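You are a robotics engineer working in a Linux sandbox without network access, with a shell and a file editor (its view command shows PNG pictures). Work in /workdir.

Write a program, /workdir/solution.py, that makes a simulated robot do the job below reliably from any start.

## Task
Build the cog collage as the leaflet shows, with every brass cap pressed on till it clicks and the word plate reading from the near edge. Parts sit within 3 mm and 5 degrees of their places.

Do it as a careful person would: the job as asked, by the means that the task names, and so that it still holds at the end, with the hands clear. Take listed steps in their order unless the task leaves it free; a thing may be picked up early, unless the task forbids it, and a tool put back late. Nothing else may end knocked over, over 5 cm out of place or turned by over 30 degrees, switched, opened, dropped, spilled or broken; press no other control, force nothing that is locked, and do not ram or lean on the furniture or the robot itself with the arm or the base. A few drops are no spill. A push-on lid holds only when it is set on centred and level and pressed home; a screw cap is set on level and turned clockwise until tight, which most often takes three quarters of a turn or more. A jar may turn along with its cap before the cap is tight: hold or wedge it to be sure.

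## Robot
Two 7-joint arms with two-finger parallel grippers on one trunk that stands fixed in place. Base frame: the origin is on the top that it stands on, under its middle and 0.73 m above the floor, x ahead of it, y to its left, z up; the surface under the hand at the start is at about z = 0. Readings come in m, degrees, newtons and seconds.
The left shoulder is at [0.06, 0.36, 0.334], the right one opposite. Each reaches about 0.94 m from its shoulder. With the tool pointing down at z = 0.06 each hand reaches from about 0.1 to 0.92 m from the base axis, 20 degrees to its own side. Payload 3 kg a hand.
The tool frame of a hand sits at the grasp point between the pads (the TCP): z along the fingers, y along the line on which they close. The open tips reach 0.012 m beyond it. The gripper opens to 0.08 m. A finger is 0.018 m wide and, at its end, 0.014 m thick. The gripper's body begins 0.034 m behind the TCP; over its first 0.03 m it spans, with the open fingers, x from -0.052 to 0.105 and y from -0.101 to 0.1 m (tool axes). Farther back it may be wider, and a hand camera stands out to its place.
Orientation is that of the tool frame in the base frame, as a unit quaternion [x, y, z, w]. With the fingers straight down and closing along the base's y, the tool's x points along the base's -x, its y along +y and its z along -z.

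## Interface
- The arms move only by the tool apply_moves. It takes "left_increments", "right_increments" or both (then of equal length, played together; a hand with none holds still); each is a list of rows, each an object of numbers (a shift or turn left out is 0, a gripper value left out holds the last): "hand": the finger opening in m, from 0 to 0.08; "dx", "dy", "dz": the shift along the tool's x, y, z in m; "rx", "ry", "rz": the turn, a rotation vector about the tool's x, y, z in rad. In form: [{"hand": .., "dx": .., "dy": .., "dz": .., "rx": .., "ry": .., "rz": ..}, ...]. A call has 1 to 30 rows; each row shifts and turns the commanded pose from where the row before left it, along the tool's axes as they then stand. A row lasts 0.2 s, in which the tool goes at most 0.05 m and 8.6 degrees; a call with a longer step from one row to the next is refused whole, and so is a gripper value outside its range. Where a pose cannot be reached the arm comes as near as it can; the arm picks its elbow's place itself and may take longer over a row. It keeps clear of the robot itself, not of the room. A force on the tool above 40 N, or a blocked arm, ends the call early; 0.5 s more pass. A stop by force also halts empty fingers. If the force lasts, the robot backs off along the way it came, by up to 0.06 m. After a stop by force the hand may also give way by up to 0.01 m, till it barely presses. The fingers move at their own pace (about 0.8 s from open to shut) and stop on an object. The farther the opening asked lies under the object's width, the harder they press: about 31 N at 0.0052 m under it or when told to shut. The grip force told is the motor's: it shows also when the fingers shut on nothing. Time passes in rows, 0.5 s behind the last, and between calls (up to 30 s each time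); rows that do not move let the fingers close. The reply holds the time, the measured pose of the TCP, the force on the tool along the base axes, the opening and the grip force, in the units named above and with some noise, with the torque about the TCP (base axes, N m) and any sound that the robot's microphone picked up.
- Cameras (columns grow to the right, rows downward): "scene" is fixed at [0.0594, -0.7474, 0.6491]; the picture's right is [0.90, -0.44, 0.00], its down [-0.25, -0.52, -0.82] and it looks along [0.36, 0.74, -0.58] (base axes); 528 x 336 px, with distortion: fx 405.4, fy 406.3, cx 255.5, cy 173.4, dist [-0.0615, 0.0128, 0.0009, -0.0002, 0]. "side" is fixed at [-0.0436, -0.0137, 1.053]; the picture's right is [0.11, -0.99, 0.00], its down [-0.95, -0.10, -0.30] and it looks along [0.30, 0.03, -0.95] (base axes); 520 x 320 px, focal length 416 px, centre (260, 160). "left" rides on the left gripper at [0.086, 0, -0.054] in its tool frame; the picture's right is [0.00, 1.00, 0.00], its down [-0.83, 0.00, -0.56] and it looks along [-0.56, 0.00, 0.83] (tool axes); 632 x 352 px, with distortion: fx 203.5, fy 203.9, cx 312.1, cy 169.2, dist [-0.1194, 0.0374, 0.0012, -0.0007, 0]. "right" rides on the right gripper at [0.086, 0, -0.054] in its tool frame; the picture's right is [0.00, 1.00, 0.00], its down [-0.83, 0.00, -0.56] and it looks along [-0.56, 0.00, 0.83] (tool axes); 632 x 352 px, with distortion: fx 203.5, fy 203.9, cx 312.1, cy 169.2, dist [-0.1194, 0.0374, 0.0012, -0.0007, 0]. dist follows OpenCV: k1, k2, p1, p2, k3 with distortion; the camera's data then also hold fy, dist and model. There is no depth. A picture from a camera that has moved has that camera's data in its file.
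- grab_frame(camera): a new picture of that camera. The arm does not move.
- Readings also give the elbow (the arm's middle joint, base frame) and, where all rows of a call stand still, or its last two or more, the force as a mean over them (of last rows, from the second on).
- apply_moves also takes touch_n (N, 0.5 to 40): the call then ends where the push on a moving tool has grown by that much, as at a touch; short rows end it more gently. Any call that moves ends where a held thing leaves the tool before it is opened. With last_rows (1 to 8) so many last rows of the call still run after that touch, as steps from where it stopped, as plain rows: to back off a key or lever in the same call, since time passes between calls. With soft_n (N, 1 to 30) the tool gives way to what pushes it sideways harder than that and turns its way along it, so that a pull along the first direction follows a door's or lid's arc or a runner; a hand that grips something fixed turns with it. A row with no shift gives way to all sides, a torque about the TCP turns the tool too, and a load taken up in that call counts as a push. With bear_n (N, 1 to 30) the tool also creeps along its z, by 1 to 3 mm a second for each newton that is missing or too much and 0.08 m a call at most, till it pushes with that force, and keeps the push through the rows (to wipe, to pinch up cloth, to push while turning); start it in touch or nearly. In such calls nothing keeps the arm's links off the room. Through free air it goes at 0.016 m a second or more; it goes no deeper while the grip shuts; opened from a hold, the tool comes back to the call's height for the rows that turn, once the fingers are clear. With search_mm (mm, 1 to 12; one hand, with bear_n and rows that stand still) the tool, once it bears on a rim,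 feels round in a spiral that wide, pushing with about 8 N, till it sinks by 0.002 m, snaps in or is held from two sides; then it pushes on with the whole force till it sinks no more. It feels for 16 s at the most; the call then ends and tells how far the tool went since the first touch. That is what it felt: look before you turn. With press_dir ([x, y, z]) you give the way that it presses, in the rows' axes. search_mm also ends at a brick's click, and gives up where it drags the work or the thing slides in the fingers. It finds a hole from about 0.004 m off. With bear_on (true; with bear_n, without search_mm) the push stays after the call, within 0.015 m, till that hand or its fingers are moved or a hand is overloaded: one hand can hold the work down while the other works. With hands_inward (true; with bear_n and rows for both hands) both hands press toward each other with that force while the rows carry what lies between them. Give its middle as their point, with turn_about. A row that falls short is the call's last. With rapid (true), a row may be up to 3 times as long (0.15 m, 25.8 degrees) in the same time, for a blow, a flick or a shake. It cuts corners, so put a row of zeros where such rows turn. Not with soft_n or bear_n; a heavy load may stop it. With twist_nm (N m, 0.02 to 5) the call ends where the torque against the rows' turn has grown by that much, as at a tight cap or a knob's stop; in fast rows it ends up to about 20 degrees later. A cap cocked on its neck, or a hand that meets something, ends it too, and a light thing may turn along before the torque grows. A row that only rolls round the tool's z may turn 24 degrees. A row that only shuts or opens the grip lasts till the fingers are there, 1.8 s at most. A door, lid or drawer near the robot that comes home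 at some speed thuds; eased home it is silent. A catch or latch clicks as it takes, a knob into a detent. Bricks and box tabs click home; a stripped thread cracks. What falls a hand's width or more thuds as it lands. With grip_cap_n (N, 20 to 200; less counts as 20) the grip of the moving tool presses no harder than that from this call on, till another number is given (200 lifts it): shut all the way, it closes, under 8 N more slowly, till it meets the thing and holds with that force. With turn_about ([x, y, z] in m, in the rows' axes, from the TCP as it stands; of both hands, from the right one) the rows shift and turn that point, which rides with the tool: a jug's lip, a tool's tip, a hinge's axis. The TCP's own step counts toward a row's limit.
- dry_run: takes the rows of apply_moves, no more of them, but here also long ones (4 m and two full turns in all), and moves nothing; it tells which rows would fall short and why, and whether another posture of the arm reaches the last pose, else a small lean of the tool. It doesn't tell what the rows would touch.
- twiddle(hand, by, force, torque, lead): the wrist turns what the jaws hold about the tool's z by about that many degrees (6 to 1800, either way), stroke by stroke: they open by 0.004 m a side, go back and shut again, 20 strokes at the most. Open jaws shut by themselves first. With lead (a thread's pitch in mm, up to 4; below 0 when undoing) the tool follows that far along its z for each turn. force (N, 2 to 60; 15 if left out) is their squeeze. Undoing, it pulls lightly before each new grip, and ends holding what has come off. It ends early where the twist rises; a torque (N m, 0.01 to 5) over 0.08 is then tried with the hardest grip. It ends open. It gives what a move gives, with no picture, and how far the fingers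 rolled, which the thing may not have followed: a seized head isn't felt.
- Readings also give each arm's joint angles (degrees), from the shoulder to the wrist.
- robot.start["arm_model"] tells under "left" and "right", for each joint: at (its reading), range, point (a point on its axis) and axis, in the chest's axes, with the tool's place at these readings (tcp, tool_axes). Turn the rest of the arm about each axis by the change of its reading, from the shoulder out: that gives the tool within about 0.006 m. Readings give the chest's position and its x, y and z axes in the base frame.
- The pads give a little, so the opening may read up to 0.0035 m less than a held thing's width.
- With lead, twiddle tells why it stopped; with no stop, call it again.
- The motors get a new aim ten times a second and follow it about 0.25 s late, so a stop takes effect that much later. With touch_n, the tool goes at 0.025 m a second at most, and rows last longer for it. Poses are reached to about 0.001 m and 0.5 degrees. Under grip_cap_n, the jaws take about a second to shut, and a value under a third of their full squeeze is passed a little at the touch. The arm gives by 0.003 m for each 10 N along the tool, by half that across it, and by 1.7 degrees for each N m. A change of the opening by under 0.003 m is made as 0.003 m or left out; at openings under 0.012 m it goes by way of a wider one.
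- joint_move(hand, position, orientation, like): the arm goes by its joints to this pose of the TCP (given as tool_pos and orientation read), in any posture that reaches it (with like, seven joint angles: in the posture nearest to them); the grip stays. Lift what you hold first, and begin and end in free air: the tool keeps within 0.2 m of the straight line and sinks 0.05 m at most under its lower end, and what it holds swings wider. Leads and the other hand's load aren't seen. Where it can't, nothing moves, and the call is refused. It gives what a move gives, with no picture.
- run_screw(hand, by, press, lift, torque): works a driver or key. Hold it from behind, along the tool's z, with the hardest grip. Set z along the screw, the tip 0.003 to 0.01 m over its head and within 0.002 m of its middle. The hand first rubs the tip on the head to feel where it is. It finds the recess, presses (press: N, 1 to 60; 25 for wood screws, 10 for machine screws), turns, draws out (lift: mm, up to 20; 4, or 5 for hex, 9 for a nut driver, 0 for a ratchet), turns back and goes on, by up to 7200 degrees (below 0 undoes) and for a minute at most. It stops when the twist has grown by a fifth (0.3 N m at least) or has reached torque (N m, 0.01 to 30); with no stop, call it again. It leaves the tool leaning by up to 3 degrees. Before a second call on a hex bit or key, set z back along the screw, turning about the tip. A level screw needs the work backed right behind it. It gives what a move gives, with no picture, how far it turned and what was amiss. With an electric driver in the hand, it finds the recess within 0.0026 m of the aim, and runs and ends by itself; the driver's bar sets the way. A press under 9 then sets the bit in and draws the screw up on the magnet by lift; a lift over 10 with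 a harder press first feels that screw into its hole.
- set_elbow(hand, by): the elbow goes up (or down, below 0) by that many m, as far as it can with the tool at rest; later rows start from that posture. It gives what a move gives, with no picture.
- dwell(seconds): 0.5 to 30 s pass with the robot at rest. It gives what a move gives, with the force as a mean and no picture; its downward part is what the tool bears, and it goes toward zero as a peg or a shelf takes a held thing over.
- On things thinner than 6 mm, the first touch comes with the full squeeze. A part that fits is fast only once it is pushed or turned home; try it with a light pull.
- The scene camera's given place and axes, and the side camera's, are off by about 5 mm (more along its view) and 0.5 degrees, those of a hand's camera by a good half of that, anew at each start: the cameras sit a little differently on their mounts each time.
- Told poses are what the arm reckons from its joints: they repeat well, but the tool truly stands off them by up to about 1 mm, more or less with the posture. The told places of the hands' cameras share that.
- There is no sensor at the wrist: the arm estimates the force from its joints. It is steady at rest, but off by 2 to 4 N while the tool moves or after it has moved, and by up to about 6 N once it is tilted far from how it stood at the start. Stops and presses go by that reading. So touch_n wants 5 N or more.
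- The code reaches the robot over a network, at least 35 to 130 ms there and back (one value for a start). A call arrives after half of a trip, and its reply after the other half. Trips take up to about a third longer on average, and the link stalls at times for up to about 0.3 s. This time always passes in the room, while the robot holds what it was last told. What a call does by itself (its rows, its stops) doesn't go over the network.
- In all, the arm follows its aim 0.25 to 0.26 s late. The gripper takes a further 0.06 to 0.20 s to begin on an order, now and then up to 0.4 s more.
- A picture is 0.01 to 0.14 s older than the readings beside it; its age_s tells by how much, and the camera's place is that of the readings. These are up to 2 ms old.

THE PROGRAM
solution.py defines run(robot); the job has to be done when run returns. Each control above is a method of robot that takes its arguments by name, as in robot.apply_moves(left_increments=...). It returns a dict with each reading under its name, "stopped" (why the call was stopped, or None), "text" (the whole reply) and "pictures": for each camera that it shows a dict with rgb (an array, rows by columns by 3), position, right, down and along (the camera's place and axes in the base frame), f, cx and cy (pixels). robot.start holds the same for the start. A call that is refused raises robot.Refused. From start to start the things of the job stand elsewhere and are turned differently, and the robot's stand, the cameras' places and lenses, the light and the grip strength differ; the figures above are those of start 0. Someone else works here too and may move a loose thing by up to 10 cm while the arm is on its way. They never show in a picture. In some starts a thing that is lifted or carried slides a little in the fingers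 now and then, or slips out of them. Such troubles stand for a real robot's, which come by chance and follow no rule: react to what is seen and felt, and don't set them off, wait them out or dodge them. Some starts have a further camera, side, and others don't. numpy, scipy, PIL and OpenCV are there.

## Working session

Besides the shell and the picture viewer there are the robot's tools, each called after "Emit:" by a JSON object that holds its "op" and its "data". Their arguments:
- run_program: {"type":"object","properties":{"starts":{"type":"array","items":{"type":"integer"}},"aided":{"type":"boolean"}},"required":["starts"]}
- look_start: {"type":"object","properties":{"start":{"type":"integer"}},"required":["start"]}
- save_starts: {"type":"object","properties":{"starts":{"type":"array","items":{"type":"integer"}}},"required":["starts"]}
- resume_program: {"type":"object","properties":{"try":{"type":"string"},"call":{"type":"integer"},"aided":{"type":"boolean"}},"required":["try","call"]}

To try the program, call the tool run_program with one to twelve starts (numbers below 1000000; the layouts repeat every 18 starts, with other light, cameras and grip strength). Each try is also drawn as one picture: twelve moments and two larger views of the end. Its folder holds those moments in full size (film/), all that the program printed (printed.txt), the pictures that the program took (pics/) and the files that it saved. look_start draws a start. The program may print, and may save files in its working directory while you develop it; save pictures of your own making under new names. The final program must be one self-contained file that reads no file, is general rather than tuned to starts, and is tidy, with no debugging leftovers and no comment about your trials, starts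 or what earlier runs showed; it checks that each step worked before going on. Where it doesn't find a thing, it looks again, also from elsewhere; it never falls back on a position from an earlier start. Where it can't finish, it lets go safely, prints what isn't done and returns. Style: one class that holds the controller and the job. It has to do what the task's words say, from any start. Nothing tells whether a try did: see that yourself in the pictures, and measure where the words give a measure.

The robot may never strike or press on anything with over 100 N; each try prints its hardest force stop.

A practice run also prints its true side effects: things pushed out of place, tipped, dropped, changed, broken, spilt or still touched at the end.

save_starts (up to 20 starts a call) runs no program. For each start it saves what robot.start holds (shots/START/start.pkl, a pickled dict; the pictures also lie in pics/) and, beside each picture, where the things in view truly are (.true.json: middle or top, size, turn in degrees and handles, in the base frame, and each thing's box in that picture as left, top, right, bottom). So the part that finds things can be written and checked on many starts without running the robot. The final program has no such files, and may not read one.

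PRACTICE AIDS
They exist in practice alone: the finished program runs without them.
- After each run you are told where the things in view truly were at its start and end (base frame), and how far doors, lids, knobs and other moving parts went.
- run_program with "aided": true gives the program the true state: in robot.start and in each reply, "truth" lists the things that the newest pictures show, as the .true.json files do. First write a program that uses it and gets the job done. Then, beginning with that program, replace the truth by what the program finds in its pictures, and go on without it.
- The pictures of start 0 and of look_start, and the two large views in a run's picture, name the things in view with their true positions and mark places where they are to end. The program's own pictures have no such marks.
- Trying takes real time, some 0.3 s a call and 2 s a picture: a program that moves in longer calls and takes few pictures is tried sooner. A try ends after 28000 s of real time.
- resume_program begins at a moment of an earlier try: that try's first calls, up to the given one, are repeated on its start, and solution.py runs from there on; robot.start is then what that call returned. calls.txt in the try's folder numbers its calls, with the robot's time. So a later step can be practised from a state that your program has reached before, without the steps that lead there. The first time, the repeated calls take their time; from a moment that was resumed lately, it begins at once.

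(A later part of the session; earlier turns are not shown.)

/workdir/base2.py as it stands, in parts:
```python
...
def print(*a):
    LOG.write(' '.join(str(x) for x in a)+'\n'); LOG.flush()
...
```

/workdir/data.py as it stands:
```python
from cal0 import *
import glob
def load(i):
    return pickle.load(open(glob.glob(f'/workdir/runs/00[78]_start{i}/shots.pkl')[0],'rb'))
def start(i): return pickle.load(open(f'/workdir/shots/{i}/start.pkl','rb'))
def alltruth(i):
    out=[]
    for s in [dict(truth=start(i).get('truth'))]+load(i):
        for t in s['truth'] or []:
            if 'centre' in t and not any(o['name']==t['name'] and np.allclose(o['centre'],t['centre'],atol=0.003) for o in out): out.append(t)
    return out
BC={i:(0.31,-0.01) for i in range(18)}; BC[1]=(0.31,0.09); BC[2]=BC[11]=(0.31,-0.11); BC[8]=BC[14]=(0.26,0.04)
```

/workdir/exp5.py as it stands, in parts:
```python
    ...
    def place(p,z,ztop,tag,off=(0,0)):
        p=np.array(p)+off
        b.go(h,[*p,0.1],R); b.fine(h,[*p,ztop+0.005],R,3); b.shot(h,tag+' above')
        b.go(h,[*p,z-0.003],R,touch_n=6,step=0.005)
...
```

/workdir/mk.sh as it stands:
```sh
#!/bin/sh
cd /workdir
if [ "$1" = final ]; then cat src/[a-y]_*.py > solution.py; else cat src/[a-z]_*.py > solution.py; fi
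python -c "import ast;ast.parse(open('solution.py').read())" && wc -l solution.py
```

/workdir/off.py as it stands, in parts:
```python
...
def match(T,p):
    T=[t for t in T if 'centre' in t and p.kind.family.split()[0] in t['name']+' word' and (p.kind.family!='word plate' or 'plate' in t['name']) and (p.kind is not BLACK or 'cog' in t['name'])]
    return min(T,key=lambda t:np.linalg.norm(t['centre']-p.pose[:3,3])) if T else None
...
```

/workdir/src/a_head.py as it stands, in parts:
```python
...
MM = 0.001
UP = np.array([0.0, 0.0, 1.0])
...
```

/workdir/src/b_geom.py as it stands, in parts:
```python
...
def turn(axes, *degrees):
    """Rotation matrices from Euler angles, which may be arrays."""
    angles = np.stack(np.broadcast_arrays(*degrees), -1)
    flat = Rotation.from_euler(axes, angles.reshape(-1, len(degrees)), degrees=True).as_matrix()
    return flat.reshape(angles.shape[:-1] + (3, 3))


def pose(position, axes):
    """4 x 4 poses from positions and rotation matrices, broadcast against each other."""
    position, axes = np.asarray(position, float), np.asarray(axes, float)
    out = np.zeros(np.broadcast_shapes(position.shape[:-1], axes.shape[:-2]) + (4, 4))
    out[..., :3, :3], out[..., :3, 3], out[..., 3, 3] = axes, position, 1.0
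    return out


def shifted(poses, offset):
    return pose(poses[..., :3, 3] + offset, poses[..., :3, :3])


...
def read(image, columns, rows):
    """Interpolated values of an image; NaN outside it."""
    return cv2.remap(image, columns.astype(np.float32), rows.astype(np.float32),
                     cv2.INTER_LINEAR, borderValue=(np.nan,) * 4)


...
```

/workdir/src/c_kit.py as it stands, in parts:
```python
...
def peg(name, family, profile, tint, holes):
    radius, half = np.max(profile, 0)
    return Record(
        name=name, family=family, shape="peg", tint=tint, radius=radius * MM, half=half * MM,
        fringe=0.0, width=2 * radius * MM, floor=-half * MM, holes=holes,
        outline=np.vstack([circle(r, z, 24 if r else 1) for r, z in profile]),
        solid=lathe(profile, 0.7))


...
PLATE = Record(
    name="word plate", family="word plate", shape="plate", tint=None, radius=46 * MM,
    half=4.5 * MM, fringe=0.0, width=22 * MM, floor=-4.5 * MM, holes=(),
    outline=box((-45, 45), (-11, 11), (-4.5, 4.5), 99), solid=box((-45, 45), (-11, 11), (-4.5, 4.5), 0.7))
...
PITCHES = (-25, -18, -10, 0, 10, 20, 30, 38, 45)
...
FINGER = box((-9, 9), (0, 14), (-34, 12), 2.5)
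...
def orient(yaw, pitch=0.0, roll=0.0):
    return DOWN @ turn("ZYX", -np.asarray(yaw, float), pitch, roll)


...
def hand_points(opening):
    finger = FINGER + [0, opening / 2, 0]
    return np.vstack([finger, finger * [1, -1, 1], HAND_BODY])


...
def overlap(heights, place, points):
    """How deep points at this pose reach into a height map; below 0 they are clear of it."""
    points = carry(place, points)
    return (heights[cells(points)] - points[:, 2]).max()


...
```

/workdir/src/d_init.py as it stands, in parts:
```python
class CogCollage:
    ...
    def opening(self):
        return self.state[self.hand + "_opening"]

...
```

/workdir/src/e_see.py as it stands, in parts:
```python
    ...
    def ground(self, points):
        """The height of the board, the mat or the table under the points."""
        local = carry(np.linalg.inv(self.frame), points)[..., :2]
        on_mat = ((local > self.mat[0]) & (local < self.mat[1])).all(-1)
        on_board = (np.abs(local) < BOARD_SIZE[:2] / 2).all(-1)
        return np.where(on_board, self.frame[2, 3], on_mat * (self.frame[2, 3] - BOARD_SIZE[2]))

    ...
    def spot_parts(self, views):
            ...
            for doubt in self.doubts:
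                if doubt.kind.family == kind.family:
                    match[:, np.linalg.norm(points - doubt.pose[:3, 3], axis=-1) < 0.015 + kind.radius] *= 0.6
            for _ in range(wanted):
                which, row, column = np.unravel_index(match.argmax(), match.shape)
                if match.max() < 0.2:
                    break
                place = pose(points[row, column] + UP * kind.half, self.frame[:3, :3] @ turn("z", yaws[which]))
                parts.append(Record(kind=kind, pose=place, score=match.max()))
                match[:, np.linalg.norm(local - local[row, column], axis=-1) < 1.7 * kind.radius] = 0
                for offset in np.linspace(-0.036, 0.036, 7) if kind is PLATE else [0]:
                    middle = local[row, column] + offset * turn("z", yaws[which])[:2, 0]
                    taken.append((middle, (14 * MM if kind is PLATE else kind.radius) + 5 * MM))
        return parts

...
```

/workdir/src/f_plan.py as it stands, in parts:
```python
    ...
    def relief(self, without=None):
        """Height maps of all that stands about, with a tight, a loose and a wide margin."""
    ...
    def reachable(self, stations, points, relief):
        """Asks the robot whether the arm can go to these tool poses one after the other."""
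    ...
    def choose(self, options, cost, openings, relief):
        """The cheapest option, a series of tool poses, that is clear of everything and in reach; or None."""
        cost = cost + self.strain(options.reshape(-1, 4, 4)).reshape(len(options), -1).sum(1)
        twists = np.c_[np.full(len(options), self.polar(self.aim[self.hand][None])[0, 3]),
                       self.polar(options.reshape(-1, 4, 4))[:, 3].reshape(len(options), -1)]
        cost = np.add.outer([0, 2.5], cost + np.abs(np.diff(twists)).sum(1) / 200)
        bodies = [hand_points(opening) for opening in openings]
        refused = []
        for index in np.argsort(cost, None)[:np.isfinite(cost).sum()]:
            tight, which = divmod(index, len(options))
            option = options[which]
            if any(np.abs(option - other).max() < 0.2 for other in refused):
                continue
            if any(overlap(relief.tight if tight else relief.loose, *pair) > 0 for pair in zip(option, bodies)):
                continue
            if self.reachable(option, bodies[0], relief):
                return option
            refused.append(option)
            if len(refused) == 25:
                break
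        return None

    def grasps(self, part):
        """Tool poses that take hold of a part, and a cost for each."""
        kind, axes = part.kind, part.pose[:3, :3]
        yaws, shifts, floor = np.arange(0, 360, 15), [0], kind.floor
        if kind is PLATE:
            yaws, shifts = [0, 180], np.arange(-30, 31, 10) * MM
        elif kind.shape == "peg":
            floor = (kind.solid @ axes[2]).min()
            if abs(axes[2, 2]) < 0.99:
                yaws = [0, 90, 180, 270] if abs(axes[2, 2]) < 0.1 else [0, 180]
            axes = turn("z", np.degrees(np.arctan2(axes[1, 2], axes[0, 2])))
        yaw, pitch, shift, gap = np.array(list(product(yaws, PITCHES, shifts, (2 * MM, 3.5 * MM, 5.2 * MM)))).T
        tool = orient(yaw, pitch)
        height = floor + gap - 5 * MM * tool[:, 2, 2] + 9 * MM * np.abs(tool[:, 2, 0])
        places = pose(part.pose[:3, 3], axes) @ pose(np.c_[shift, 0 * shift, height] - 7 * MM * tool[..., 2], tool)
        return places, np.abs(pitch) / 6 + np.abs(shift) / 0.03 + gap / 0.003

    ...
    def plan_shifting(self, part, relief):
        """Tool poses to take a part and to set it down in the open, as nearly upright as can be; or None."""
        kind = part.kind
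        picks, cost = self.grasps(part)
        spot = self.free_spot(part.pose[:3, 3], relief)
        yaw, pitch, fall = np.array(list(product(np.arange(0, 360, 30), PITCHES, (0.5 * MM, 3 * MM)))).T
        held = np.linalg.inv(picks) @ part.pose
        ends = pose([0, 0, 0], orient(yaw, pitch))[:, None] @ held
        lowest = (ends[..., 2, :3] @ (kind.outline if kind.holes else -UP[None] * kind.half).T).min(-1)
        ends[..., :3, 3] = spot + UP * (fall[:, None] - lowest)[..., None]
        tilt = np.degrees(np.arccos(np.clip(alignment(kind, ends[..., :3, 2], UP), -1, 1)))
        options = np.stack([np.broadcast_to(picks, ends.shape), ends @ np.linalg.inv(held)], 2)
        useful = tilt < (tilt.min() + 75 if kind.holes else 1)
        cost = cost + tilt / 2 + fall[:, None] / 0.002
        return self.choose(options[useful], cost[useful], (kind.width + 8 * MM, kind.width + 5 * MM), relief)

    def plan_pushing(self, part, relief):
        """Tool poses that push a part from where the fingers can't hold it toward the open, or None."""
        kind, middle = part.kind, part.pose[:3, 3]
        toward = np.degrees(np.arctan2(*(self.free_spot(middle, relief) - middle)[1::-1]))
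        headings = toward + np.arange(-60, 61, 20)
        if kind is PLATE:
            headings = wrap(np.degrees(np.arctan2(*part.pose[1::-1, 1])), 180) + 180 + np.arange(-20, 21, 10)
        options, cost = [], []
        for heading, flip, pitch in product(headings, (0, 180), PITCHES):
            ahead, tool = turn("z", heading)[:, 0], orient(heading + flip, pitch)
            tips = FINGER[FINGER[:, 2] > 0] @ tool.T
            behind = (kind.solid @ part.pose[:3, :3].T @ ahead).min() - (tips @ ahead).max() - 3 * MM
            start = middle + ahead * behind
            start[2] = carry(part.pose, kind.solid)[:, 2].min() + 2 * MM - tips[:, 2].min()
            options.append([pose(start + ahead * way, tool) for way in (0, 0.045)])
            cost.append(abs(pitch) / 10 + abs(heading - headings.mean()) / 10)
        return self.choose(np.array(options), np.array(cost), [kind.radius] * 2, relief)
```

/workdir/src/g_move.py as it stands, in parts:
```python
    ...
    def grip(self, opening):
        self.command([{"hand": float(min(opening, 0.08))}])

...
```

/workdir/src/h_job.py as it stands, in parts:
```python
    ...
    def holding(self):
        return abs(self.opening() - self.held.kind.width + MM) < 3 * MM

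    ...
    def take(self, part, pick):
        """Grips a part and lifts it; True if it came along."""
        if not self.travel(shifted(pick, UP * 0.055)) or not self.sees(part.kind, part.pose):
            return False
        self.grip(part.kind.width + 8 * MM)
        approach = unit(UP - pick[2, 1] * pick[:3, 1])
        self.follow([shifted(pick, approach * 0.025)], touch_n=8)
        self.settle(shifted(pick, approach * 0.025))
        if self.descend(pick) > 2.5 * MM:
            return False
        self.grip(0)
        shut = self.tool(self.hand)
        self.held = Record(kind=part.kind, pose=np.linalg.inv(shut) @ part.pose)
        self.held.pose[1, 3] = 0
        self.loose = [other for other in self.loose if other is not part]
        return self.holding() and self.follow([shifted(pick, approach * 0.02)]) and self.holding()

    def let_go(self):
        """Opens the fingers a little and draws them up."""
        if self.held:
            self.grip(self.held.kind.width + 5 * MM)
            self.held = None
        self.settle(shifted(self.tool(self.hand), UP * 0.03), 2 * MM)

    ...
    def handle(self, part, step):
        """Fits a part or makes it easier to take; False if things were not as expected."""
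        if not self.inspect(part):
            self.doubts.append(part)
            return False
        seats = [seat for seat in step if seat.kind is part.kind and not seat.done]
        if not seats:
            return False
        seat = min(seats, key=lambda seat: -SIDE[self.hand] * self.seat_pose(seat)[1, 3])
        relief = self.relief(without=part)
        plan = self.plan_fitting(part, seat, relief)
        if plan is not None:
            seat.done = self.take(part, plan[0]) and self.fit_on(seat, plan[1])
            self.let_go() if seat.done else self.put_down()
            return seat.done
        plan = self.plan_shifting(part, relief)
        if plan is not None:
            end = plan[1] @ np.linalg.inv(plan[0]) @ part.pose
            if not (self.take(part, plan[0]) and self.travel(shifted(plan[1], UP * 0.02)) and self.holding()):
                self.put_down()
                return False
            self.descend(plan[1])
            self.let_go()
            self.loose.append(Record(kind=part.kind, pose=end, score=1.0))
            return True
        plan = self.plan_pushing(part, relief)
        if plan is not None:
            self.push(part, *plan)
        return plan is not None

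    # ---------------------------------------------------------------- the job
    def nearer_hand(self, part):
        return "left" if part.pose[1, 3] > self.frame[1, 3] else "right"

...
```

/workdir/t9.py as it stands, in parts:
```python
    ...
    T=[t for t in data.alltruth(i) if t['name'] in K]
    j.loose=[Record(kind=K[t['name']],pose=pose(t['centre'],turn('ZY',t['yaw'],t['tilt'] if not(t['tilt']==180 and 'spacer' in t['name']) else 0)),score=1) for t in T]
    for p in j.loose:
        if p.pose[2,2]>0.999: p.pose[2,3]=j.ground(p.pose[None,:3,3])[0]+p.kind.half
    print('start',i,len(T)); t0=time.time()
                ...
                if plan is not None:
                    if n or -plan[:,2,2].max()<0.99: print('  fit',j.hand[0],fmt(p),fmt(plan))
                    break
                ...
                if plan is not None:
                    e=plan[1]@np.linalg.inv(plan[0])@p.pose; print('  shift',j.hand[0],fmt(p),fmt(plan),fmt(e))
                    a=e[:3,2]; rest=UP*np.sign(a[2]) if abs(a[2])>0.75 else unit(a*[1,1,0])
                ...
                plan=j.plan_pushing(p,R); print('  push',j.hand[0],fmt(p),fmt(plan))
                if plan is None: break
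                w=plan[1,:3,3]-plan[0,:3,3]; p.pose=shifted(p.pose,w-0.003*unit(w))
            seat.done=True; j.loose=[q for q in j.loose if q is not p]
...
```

```bash
cd /workdir; export OMP_NUM_THREADS=1
python - <<'E'
s=open('src/f_plan.py').read()
old=s[s.index("        bodies = [hand_points(opening)"):s.index("            if self.reachable(option")]
new='''        bodies = [hand_points(opening) for opening in openings]
        refused, known = [], {}

        def clear(margin, station, place):
            key = margin, station, place.round(4).tobytes()
            if key not in known:
                known[key] = overlap((relief.loose, relief.tight)[margin], place, bodies[station]) < 0
            return known[key]

        for index in np.argsort(cost, None)[:np.isfinite(cost).sum()]:
            margin, which = divmod(index, len(options))
            option = options[which]
            if not all(clear(margin, *station) for station in enumerate(option)):
                continue
            if any(np.abs(option - other).max() < 0.2 for other in refused):
                continue
'''
s=s.replace(old,new)
s=s.replace('''        cost = cost + tilt / 2 + fall[:, None] / 0.002
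''','''        cost = cost + tilt / 2 + fall[:, None] / 0.002 + (kind is PLATE) * 4 * ends[..., :3, 0] @ self.frame[:3, 1]
''')
old=s[s.index("    def plan_pushing"):]
new='''    def plan_pushing(self, part, relief):
        """Tool poses that push a part to where the fingers have room, and take it there; or None."""
        kind, middle = part.kind, part.pose[:3, 3]
        if part.pose[2, 2] < 0.99:
            return None
        picks, pick_cost = self.grasps(part)
        picks, pick_cost = picks[picks[:, 2, 2] < -0.99], pick_cost[picks[:, 2, 2] < -0.99]
        facing = np.degrees(np.arctan2(part.pose[1, 1], part.pose[0, 1]))
        options, cost = [], []
        for heading, way in product(facing + np.arange(0, 360, 180 if kind is PLATE else 30), np.arange(8, 65, 4) * MM):
            ahead = turn("z", heading)[:, 0]
            if abs(overlap(relief.tight, shifted(part.pose, ahead * way), kind.solid)) > 3 * MM:
                continue
            for flip, pitch in product((0, 180), PITCHES):
                tool = orient(heading + flip, pitch)
                tips = FINGER[FINGER[:, 2] > 0] @ tool.T
                touch = middle + ahead * ((kind.solid @ part.pose[:3, :3].T @ ahead).min() - (tips @ ahead).max())
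                touch[2] = middle[2] - kind.half + 2 * MM - tips[:, 2].min()
                push = pose([touch - ahead * 3 * MM, touch + ahead * way], tool)
                options += [[*push, pick] for pick in shifted(picks, ahead * way)]
                cost += list(pick_cost + abs(pitch) / 10 + way / 0.05)
        if not options:
            return None
        return self.choose(np.array(options), np.array(cost), (kind.radius, kind.radius, kind.width + 8 * MM), relief)
'''
s=s.replace(old,new)
open('src/f_plan.py','w').write(s)
s=open('src/c_kit.py').read()
s=s.replace("width=2 * radius * MM, floor=-half","width=2 * max(radius, half) * MM, floor=-half")
open('src/c_kit.py','w').write(s)
s=open('src/h_job.py').read()
s=s.replace('''        return abs(self.opening() - self.held.kind.width + MM) < 3 * MM''','''        return 6 * MM < self.opening() < self.held.kind.width + 2 * MM and abs(self.opening() - self.held.width) < 2 * MM''')
s=s.replace('''pose=np.linalg.inv(shut) @ part.pose)''','''pose=np.linalg.inv(shut) @ part.pose, width=self.opening())''')
s=s.replace('''self.grip(self.held.kind.width + 5 * MM)''','''self.grip(self.held.width + 6 * MM)''')
s=s.replace('''            self.push(part, *plan)
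        return plan is not None
''','''            self.push(part, *plan[:2])
        else:
            part.hand = "left" if self.hand == "right" else "right"
        return True
''')
s=s.replace('''        return "left" if part.pose[1, 3] > self.frame[1, 3] else "right"''','''        return part.hand or ("left" if part.pose[1, 3] > self.frame[1, 3] else "right")''')
s=s.replace("pose=end, score=1.0)","pose=end, score=1.0, hand=None)")
open('src/h_job.py','w').write(s)
s=open('src/e_see.py').read()
s=s.replace("pose=place, score=match.max())","pose=place, score=match.max(), hand=None)")
open('src/e_see.py','w').write(s)
s=open('t9.py').read()
s=s.replace("score=1)","score=1,hand=None)").replace("if plan is None: break\n","if plan is None: j.hand='left' if j.hand=='right' else 'right'; continue\n")
s=s.replace("if n or -plan[:,2,2].max()<0.99: print","if n and (p.kind is PLATE or j.hand!=j.nearer_hand(p)): print").replace("; print('  shift'","; (p.kind is PLATE or j.hand!=j.nearer_hand(p)) and print('  shift'")
s=s.replace("if p.pose[2,2]>0.999: p.pose[2,3]=j.ground(p.pose[None,:3,3])[0]+p.kind.half","if p.pose[2,2]>0.999: p.pose[2,3]=(p.pose[2,3]-p.kind.half>0.005)*(j.frame[2,3]-0.012)+p.kind.half")
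open('t9.py','w').write(s)
E
(python t9.py 1 2 5 7 > o1.txt 2>&1 &) ; python t9.py 10 13 14 17 > o2.txt 2>&1; sleep 15; cat o1.txt o2.txt | cut -c1-170; ./mk.sh
```

```text
start 1 16
  push l word plateP(477.0 187.0 16.0|yaw105 tilt0) s1 [T(499.2 193.0 26.8|15 -10 0) T(457.7 181.8 26.8|15 -10 0) T(438.4 176.6 25.5|-75 0 0)]
  shift l word plateP(438.4 176.6 16.0|yaw105 tilt0) s1 [T(438.4 176.6 28.7|-75 0 0) T(436.0 290.0 29.2|60 0 0)] P(436.0 290.0 16.5|yaw-120 tilt0)
  shift l word plateP(436.0 290.0 15.5|yaw-120 tilt0) s1 [T(436.0 290.0 25.0|-120 0 0) T(436.0 290.0 26.0|-90 0 0)] P(436.0 290.0 16.5|yaw-90 tilt0)
  fit l word plateP(436.0 290.0 15.5|yaw-90 tilt0) s1 [T(436.0 320.0 28.2|-90 0 0) T(252.1 141.6 40.4|-90 0 0)]
  10s
start 2 16
  push l word plateP(455.0 -40.0 15.4|yaw-86 tilt0) s1 [T(478.5 -38.4 24.9|4 0 0) T(455.6 -40.0 24.9|4 0 0) T(435.0 -41.4 24.9|-86 0 0)]
  shift l word plateP(435.0 -41.4 15.4|yaw-86 tilt0) s1 [T(435.0 -41.4 24.9|-86 0 0) T(435.0 89.0 25.4|-90 0 0)] P(435.0 89.0 15.9|yaw-90 tilt0)
  fit l word plateP(435.0 89.0 15.5|yaw-90 tilt0) s1 [T(435.0 119.0 28.2|-90 0 0) T(251.8 -57.1 40.0|-90 0 0)]
  7s
start 5 16
  push l capP(172.0 376.0 7.0|yaw4 tilt0) s1 None
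  fit r capP(172.0 376.0 7.0|yaw4 tilt0) s1 [T(174.2 376.0 16.6|180 -18 0) T(334.2 61.3 54.9|161 -18 0)]
  push l word plateP(455.0 60.0 15.8|yaw-86 tilt0) s1 [T(478.5 61.6 25.3|4 0 0) T(459.6 60.3 25.3|4 0 0) T(439.0 58.9 25.3|-86 0 0)]
  shift l word plateP(439.0 58.9 15.8|yaw-86 tilt0) s1 [T(439.0 58.9 25.3|-86 0 0) T(437.0 189.0 25.8|-90 0 0)] P(437.0 189.0 16.3|yaw-90 tilt0)
  fit l word plateP(437.0 189.0 15.5|yaw-90 tilt0) s1 [T(437.0 221.2 27.2|-90 -18 0) T(252.6 43.8 39.2|-90 -18 0)]
  15s
start 7 16
  push l capP(187.0 289.0 7.0|yaw90 tilt90) s1 None
  push r capP(187.0 289.0 7.0|yaw90 tilt90) s1 None
  push l capP(187.0 289.0 7.0|yaw90 tilt90) s1 None
  push r capP(187.0 289.0 7.0|yaw90 tilt90) s1 None
  push l capP(187.0 289.0 7.0|yaw90 tilt90) s1 None
  push l word plateP(455.0 60.0 15.8|yaw-86 tilt0) s1 [T(478.5 61.6 25.3|4 0 0) T(455.6 60.0 25.3|4 0 0) T(435.0 58.6 25.3|-86 0 0)]
  shift l word plateP(435.0 58.6 15.8|yaw-86 tilt0) s1 [T(435.0 58.6 25.3|-86 0 0) T(435.0 190.0 25.8|-90 0 0)] P(435.0 190.0 16.3|yaw-90 tilt0)
  fit l word plateP(435.0 190.0 15.5|yaw-90 tilt0) s1 [T(435.0 220.0 28.2|-90 0 0) T(252.0 42.2 40.8|-90 0 0)]
  8s
start 10 16
  push l word plateP(471.0 120.0 15.7|yaw-69 tilt0) s1 [T(492.5 128.2 26.6|21 -10 0) T(459.8 115.7 26.6|21 -10 0) T(441.1 108.5 25.2|-69 0 0)]
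  shift l word plateP(441.1 108.5 15.7|yaw-69 tilt0) s1 [T(441.1 108.5 25.2|-69 0 0) T(436.0 190.0 25.7|-90 0 0)] P(436.0 190.0 16.2|yaw-90 tilt0)
  fit l word plateP(436.0 190.0 15.5|yaw-90 tilt0) s1 [T(436.0 220.0 28.2|-90 0 0) T(252.3 42.0 40.6|-90 0 0)]
  7s
start 13 16
  push l capP(154.0 286.0 7.0|yaw92 tilt89) s1 None
  shift r capP(154.0 286.0 7.0|yaw92 tilt89) s1 [T(156.2 286.1 15.9|-178 -18 0) T(356.1 -213.9 27.6|120 -18 0)] P(355.0 -212.0 18.7|yaw30 tilt89)
  5s
start 14 16
  push l word plateP(403.0 45.0 15.7|yaw-98 tilt0) s1 [T(426.3 41.7 25.2|-8 0 0) T(407.5 44.4 25.2|-8 0 0) T(387.2 47.2 25.2|-98 0 0)]
  fit l word plateP(387.2 47.2 15.7|yaw-98 tilt0) s1 [T(391.5 78.1 29.8|-98 -10 -0) T(202.0 43.5 41.2|-90 -10 0)]
  8s
start 17 16
  push l word plateP(481.0 90.0 15.4|yaw-100 tilt0) s1 [T(501.8 86.3 27.8|170 30 0) T(459.5 93.8 27.8|170 30 0) T(439.9 87.1 24.9|-100 0 0)]
  shift l word plateP(441.6 96.9 15.4|yaw-100 tilt0) s1 [T(439.9 87.1 24.9|-100 0 0) T(437.0 179.0 25.4|-90 0 0)] P(437.0 189.0 15.9|yaw-90 tilt0)
  fit l word plateP(437.0 189.0 15.5|yaw-90 tilt0) s1 [T(437.0 219.0 28.2|-90 0 0) T(251.8 42.0 40.6|-90 0 0)]
  8s
1229 solution.py
```

```bash
cd /workdir; export OMP_NUM_THREADS=1
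python - <<'E'
s=open('src/f_plan.py').read()
s=s.replace('''            floor = (kind.solid @ axes[2]).min()
''','''            floor, shifts = (kind.solid @ axes[2]).min(), (0, -4.5 * MM, 4.5 * MM)
''')
s=s.replace('''        places = pose(part.pose[:3, 3], axes) @ pose(np.c_[shift, 0 * shift, height] - 7 * MM * tool[..., 2], tool)
        return places, np.abs(pitch) / 6 + np.abs(shift) / 0.03 + gap / 0.003''','''        bite = turn("z", yaw)[..., 0] * shift[:, None] + UP * height[:, None]
        places = pose(part.pose[:3, 3], axes) @ pose(bite - 7 * MM * tool[..., 2], tool)
        return places, np.abs(pitch) / 6 + np.abs(shift) / (0.03 if kind is PLATE else 0.001) + gap / 0.003''')
open('src/f_plan.py','w').write(s)
E
python t9.py 7 | cut -c1-170 | grep cap; ./mk.sh
```

```text
1230 solution.py
```

Emit:
{"op": "run_program", "data": {"starts": [0,7], "aided": true}}

```text
start 0: the program ran to its end; ended at 1360 s after 620 calls; force stops 0; side effects: none; picture: runs/010_start0/film.png
truly, at the start (base frame, m): brown cog middle [0.41, -0.225, 0.018], turned -90.0 degrees; black cog middle [0.215, 0.237, 0.018], turned 89.0 degrees; blue cog middle [0.395, 0.29, 0.018], turned -56.0 degrees; teal cog middle [0.233, -0.208, 0.018], turned 140.0 degrees; short cog spacer middle [0.423, -0.014, 0.016], turned 143.0 degrees; gold cog middle [0.437, 0.199, 0.018], turned -115.0 degrees; short cog spacer middle [0.465, -0.068, 0.016], turned 51.0 degrees; red cog middle [0.334, -0.323, 0.018], turned -62.0 degrees; tall cog spacer middle [0.306, -0.169, 0.021], turned 144.0 degrees; black word plate middle [0.456, 0.082, 0.016], turned 56.0 degrees; brass post cap middle [0.254, 0.433, 0.007], turned -105.0 degrees; brass post cap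 middle [0.286, 0.28, 0.018], turned -172.0 degrees; brass post cap middle [0.338, 0.337, 0.018], turned -58.0 degrees; brass post cap middle [0.392, -0.331, 0.018], turned -88.0 degrees; brass post cap middle [0.434, -0.387, 0.018], turned -73.0 degrees; brass post cap middle [0.501, -0.322, 0.018], turned -147.0 degrees
truly, at the end (base frame, m): brown cog middle [0.332, 0.062, 0.03], turned -30.0 degrees; black cog middle [0.34, -0.048, 0.03], turned 54.0 degrees; blue cog middle [0.294, -0.094, 0.03], turned -123.0 degrees; teal cog middle [0.354, 0.004, 0.04], turned 90.0 degrees; short cog spacer middle [0.354, 0.004, 0.028], turned 62.0 degrees; gold cog middle [0.358, -0.094, 0.04], turned -142.0 degrees; short cog spacer middle [0.358, -0.094, 0.028], turned 54.0 degrees; red cog middle [0.334, -0.323, 0.018], turned -62.0 degrees; tall cog spacer middle [0.308, 0.008, 0.033], turned 100.0 degrees; black word plate middle [0.456, 0.082, 0.016], turned 56.0 degrees; brass post cap middle [0.254, 0.433, 0.007], turned -105.0 degrees; brass post cap middle [0.286, 0.28, 0.018], turned -172.0 degrees; brass post cap middle [0.338, 0.337, 0.018], turned -58.0 degrees; brass post cap middle [0.392, -0.331, 0.018], turned -88.0 degrees; brass post cap middle [0.434, -0.387, 0.018], turned -73.0 degrees; brass post cap middle [0.501, -0.322, 0.018], turned -147.0 degrees
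Not done: the red cog is not on the red post.
Not done: the cap is not on the brown post.
Not done: the cap is not on the teal post.
Not done: the cap is not on the red post.
Not done: the cap is not on the black post.
Not done: the cap is not on the gold post.
Not done: the cap is not on the blue post.
Not done: the word plate is not on the left pin and right pin post.
real 1240s cpu 88s sim 1360s calls 620 pics 151

start 7: the program ran to its end; ended at 3648 s after 1509 calls; force stops 19, the hardest at 52 N; side effects: none; picture: runs/010_start7/film.png
truly, at the start (base frame, m): brown cog middle [0.41, -0.225, 0.018], turned -90.0 degrees; black cog middle [0.217, 0.178, 0.018], turned 169.0 degrees; blue cog middle [0.412, 0.265, 0.018], turned 106.0 degrees; teal cog middle [0.187, -0.189, 0.016], turned 28.0 degrees; short cog spacer middle [0.489, -0.077, 0.016], turned -146.0 degrees; gold cog middle [0.439, 0.173, 0.018], turned -98.0 degrees; short cog spacer middle [0.387, 0.141, 0.016], turned 123.0 degrees; red cog middle [0.325, -0.35, 0.018], turned 141.0 degrees; tall cog spacer middle [0.493, -0.324, 0.021], turned 130.0 degrees; black word plate middle [0.455, 0.06, 0.016], turned -86.0 degrees; brass post cap middle [0.197, 0.36, 0.018], turned -137.0 degrees; brass post cap middle [0.187, 0.289, 0.007], turned 90.0 degrees; brass post cap middle [0.354, 0.356, 0.018], turned -26.0 degrees; brass post cap middle [0.416, -0.288, 0.018], turned 77.0 degrees; brass post cap middle [0.41, -0.37, 0.018], turned -90.0 degrees; brass post cap middle [0.482, -0.27, 0.018], turned -143.0 degrees
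truly, at the end (base frame, m): brown cog middle [0.467, -0.151, 0.036], turned -18.0 degrees; black cog middle [0.466, -0.262, 0.033], turned -166.0 degrees; blue cog middle [0.417, -0.304, 0.031], turned 56.0 degrees; teal cog middle [0.484, -0.212, 0.044], turned -3.0 degrees; short cog spacer middle [0.481, -0.309, 0.029], turned -137.0 degrees; gold cog middle [0.481, -0.31, 0.041], turned -119.0 degrees; short cog spacer middle [0.484, -0.211, 0.032], turned 121.0 degrees; red cog middle [0.439, -0.204, 0.055], turned -135.0 degrees; tall cog spacer middle [0.438, -0.203, 0.037], turned 122.0 degrees; black word plate middle [0.456, 0.06, 0.016], turned -86.0 degrees; brass post cap middle [0.425, 0.192, 0.018], turned 137.0 degrees; brass post cap middle [0.187, 0.289, 0.007], turned 90.0 degrees; brass post cap middle [0.346, 0.193, 0.018], turned -44.0 degrees; brass post cap middle [0.439, -0.183, 0.059], turned 55.0 degrees; brass post cap middle [0.416, -0.204, 0.058], turned -48.0 degrees; brass post cap middle [0.417, -0.304, 0.046], turned -130.0 degrees
Not done: the cap is not on the brown post.
Not done: the cap is not on the teal post.
Not done: the cap is not on the red post.
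Not done: the cap is not on the black post.
Not done: the cap is not on the gold post.
Not done: the cap is not on the blue post.
Not done: the word plate is not on the left pin and right pin post.
real 5960s cpu 224s sim 3648s calls 1509 pics 340
```

```bash
cd /workdir; grep -v '^ *#' runs/010_start0/log.txt | grep -v photo | cut -c1-200 | head -130
```

```text
> find_board [v0, v1, v2, v3, v4, v5]
< find_board P(312.0 -11.0 20.0|yaw0 tilt0)  0.3s
> find_mat [v0, v1, v2, v3, v4, v5]
< find_mat [[-0.12 -0.4 ]
 [ 0.19  0.4 ]]  0.2s
> calibrate [v6, v7, v8, v9, v10, v4, v5] P(312.0 -11.0 20.0|yaw0 tilt0)
< calibrate P(312.0 -11.0 22.7|yaw0 tilt0)  3.2s
> find_posts [v6, v7, v8, v9, v10, v4, v5] P(312.0 -11.0 22.7|yaw0 tilt0)
< find_posts P(309.8 -9.9 22.7|yaw0 tilt0)  1.1s
> calibrate [v11, v12, v13, v14, v15, v1, v2] P(312.0 -11.0 20.0|yaw0 tilt0)
< calibrate P(312.0 -11.0 23.7|yaw0 tilt0)  3.3s
> find_posts [v11, v12, v13, v14, v15, v1, v2] P(312.0 -11.0 23.7|yaw0 tilt0)
< find_posts P(310.3 -9.8 23.7|yaw0 tilt0)  1.9s
> find_mat [v0, v1, v2, v3, v4, v5]
< find_mat [[-0.12 -0.4 ]
 [ 0.19  0.4 ]]  0.1s
> spot_parts [v0, v1, v2, v3, v4, v5]
    brown cogP(409.6 -226.6 18.2|yaw0 tilt0) s0.86 TRUE brown err[-0.4 -1.6  0.2] tilt0 dyaw-30
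    red cogP(333.8 -322.8 18.2|yaw0 tilt0) s0.9 TRUE red err[-0.2  0.2  0.2] tilt0 dyaw62
    teal cogP(233.5 -209.0 18.2|yaw0 tilt0) s0.94 TRUE teal err[ 0.5 -1.   0.2] tilt0 dyaw40
    blue cogP(394.3 291.4 18.2|yaw0 tilt0) s0.87 TRUE blue err[-0.7  1.4  0.2] tilt0 dyaw-4
    gold cogP(436.5 199.5 18.2|yaw0 tilt0) s0.92 TRUE gold err[-0.5  0.5  0.2] tilt0 dyaw12
    black cogP(214.5 236.9 18.2|yaw0 tilt0) s0.92 TRUE black err[-0.5 -0.1  0.2] tilt0 dyaw-17
    word plateP(454.8 83.5 15.7|yaw60 tilt0) s0.75 TRUE black err[-1.2  1.5 -0.3] tilt0 dyaw4
    capP(391.8 -330.6 18.2|yaw0 tilt0) s0.98 TRUE brass err[-0.2  0.4  0.2] tilt0 dyaw0
    capP(433.9 -386.5 18.2|yaw0 tilt0) s0.98 TRUE brass err[-0.1  0.5  0.2] tilt0 dyaw0
    capP(254.0 433.0 7.0|yaw0 tilt0) s0.97 TRUE brass err[-0.  0.  0.] tilt0 dyaw0
    capP(338.2 337.2 18.2|yaw0 tilt0) s0.96 TRUE brass err[0.2 0.2 0.2] tilt0 dyaw0
    capP(286.4 279.1 18.2|yaw0 tilt0) s0.95 TRUE brass err[ 0.4 -0.9  0.2] tilt0 dyaw0
    capP(501.8 -322.4 18.2|yaw0 tilt0) s0.91 TRUE brass err[ 0.8 -0.4  0.2] tilt0 dyaw0
    short spacerP(465.2 -68.5 16.2|yaw0 tilt0) s0.96 TRUE short err[ 0.2 -0.5  0.2] tilt0 dyaw0
    short spacerP(423.1 -14.6 16.2|yaw0 tilt0) s0.93 TRUE short err[ 0.1 -0.6  0.2] tilt0 dyaw0
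    short spacerP(303.4 -168.9 16.2|yaw0 tilt0) s0.88 TRUE tall err[-2.6  0.1 -4.8] tilt0 dyaw0
> handle black cogP(214.5 236.9 18.2|yaw0 tilt0) s0.92
  > inspect black cogP(214.5 236.9 18.2|yaw0 tilt0) s0.92
    > identify black cogP(214.5 236.9 18.2|yaw0 tilt0) s0.92 [v16, v17]
    < identify black cogP(215.7 237.1 18.2|yaw161 tilt0) s0.72 l0.72 e[0.72 0.72] TRUE black err[0.7 0.1 0.2] tilt0 dyaw0 0.7s
  < inspect True  9.2s
  > plan_fitting black cogP(215.7 237.1 18.2|yaw161 tilt0) s0.92 seat:black 
  < plan_fitting None  0.0s
  > plan_shifting black cogP(215.7 237.1 18.2|yaw161 tilt0) s0.92 
  < plan_shifting [T(218.6 235.2 32.1|-34 30 -0) T(344.0 190.3 32.6|-30 30 0)]  1.8s
  > take black cogP(215.7 237.1 18.2|yaw161 tilt0) s0.92 T(218.6 235.2 32.1|-34 30 -0)
    > sees black cog P(215.7 237.1 18.2|yaw161 tilt0)
    < sees True  0.7s
  < take True  8.9s
< handle True  28.5s
> handle black cogP(341.0 192.0 18.7|yaw165 tilt0) s1.0
  > inspect black cogP(341.0 192.0 18.7|yaw165 tilt0) s1.0
    > identify black cogP(341.0 192.0 18.7|yaw165 tilt0) s1.0 [v20, v21]
    < identify black cogP(341.3 191.9 18.2|yaw-50 tilt0) s0.88 l0.88 e[0.82 0.93] TRUE black err[ 0.3 -0.1  0.2] tilt0 dyaw1 0.6s
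  < inspect True  10.3s
  > plan_fitting black cogP(341.3 191.9 18.2|yaw-50 tilt0) s1.0 seat:black 
  < plan_fitting [T(341.3 191.9 29.2|-155 0 0) T(340.4 -47.7 41.7|165 0 0)]  0.5s
  > take black cogP(341.3 191.9 18.2|yaw-50 tilt0) s1.0 T(341.3 191.9 29.2|-155 0 0)
    > sees black cog P(341.3 191.9 18.2|yaw-50 tilt0)
    < sees True  0.7s
  < take True  8.8s
  > fit_on seat:black T(340.4 -47.7 41.7|165 0 0)
  < fit_on True  7.5s
< handle True  29.1s
> handle blue cogP(394.3 291.4 18.2|yaw0 tilt0) s0.87
  > inspect blue cogP(394.3 291.4 18.2|yaw0 tilt0) s0.87
    > identify blue cogP(394.3 291.4 18.2|yaw0 tilt0) s0.87 [v24, v25]
    < identify blue cogP(394.9 290.3 18.2|yaw4 tilt0) s0.97 l0.97 e[0.96 0.98] TRUE blue err[-0.1  0.3  0.2] tilt0 dyaw0 0.5s
  < inspect True  8.6s
  > plan_fitting blue cogP(394.9 290.3 18.2|yaw4 tilt0) s0.87 seat:blue 
  < plan_fitting [T(394.9 290.3 29.2|-26 0 0) T(294.6 -93.8 41.7|-90 0 0)]  1.0s
  > take blue cogP(394.9 290.3 18.2|yaw4 tilt0) s0.87 T(394.9 290.3 29.2|-26 0 0)
    > sees blue cog P(394.9 290.3 18.2|yaw4 tilt0)
    < sees True  1.3s
  < take True  10.9s
  > fit_on seat:blue T(294.6 -93.8 41.7|-90 0 0)
  < fit_on True  12.9s
< handle True  36.8s
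> handle brown cogP(409.6 -226.6 18.2|yaw0 tilt0) s0.86
  > inspect brown cogP(409.6 -226.6 18.2|yaw0 tilt0) s0.86
    > identify brown cogP(409.6 -226.6 18.2|yaw0 tilt0) s0.86 [v28, v29]
    < identify brown cogP(410.2 -224.9 18.2|yaw30 tilt0) s0.94 l0.94 e[0.96 0.93] TRUE brown err[0.2 0.1 0.2] tilt0 dyaw0 0.5s
  < inspect True  8.4s
  > plan_fitting brown cogP(410.2 -224.9 18.2|yaw30 tilt0) s0.86 seat:brown 
  < plan_fitting [T(410.2 -224.9 29.2|150 -0 -0) T(331.7 62.1 40.7|-150 0 0)]  0.4s
  > take brown cogP(410.2 -224.9 18.2|yaw30 tilt0) s0.86 T(410.2 -224.9 29.2|150 -0 -0)
    > sees brown cog P(410.2 -224.9 18.2|yaw30 tilt0)
    < sees True  0.6s
  < take True  6.8s
  > fit_on seat:brown T(331.7 62.1 40.7|-150 0 0)
  < fit_on True  8.2s
< handle True  25.6s
> handle short spacerP(465.2 -68.5 16.2|yaw0 tilt0) s0.96
  > inspect short spacerP(465.2 -68.5 16.2|yaw0 tilt0) s0.96
    > identify short spacerP(465.2 -68.5 16.2|yaw0 tilt0) s0.96 [v32, v33]
    < identify short spacerP(464.7 -68.0 16.2|yaw0 tilt0) s1.03 l0.51 e[1.03 1.03] TRUE short err[-0.3  0.   0.2] tilt0 dyaw-0 2.4s
  < inspect True  10.2s
  > plan_fitting short spacerP(464.7 -68.0 16.2|yaw0 tilt0) s0.96 seat:gold 
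  < plan_fitting [T(464.7 -68.0 28.4|-30 0 0) T(357.9 -93.8 39.9|-15 0 0)]  1.5s
  > take short spacerP(464.7 -68.0 16.2|yaw0 tilt0) s0.96 T(464.7 -68.0 28.4|-30 0 0)
    > sees short spacer P(464.7 -68.0 16.2|yaw0 tilt0)
    < sees True  0.6s
  < take True  5.6s
  > fit_on seat:gold T(357.9 -93.8 39.9|-15 0 0)
  < fit_on True  19.3s
< handle True  40.8s
> handle short spacerP(423.1 -14.6 16.2|yaw0 tilt0) s0.93
  > inspect short spacerP(423.1 -14.6 16.2|yaw0 tilt0) s0.93
    > identify short spacerP(423.1 -14.6 16.2|yaw0 tilt0) s0.93 [v36, v37]
    < identify short spacerP(422.9 -13.8 16.2|yaw0 tilt0) s1.03 l0.51 e[1.03 1.02] TRUE short err[-0.1  0.2  0.2] tilt0 dyaw-0 2.3s
  < inspect True  8.8s
  > plan_fitting short spacerP(422.9 -13.8 16.2|yaw0 tilt0) s0.93 seat:teal 
  < plan_fitting [T(422.9 -13.8 25.2|165 0 0) T(353.8 4.1 36.7|90 -0 0)]  1.1s
  > take short spacerP(422.9 -13.8 16.2|yaw0 tilt0) s0.93 T(422.9 -13.8 25.2|165 0 0)
    > sees short spacer P(422.9 -13.8 16.2|yaw0 tilt0)
    < sees True  0.7s
  < take True  6.8s
  > fit_on seat:teal T(353.8 4.1 36.7|90 -0 0)
  < fit_on True  23.5s
< handle True  42.8s
> handle short spacerP(303.4 -168.9 16.2|yaw0 tilt0) s0.88
  > inspect short spacerP(303.4 -168.9 16.2|yaw0 tilt0) s0.88
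    > identify short spacerP(303.4 -168.9 16.2|yaw0 tilt0) s0.88 [v40, v41]
    < identify tall spacerP(306.0 -168.8 21.2|yaw0 tilt0) s0.98 l0.62 e[0.97 1.  ] TRUE tall err[-0.   0.2  0.2] tilt0 dyaw-0 2.3s
  < inspect True  14.0s
  > plan_fitting tall spacerP(306.0 -168.8 21.2|yaw0 tilt0) s0.88 seat:red 
  < plan_fitting [T(306.0 -168.8 26.7|120 0 0) T(307.8 8.1 38.2|75 0 0)]  1.3s
  > take tall spacerP(306.0 -168.8 21.2|yaw0 tilt0) s0.88 T(306.0 -168.8 26.7|120 0 0)
    > sees tall spacer P(306.0 -168.8 21.2|yaw0 tilt0)
    < sees True  0.7s
  < take True  6.9s
  > fit_on seat:red T(307.8 8.1 38.2|75 0 0)
  < fit_on True  7.2s
```

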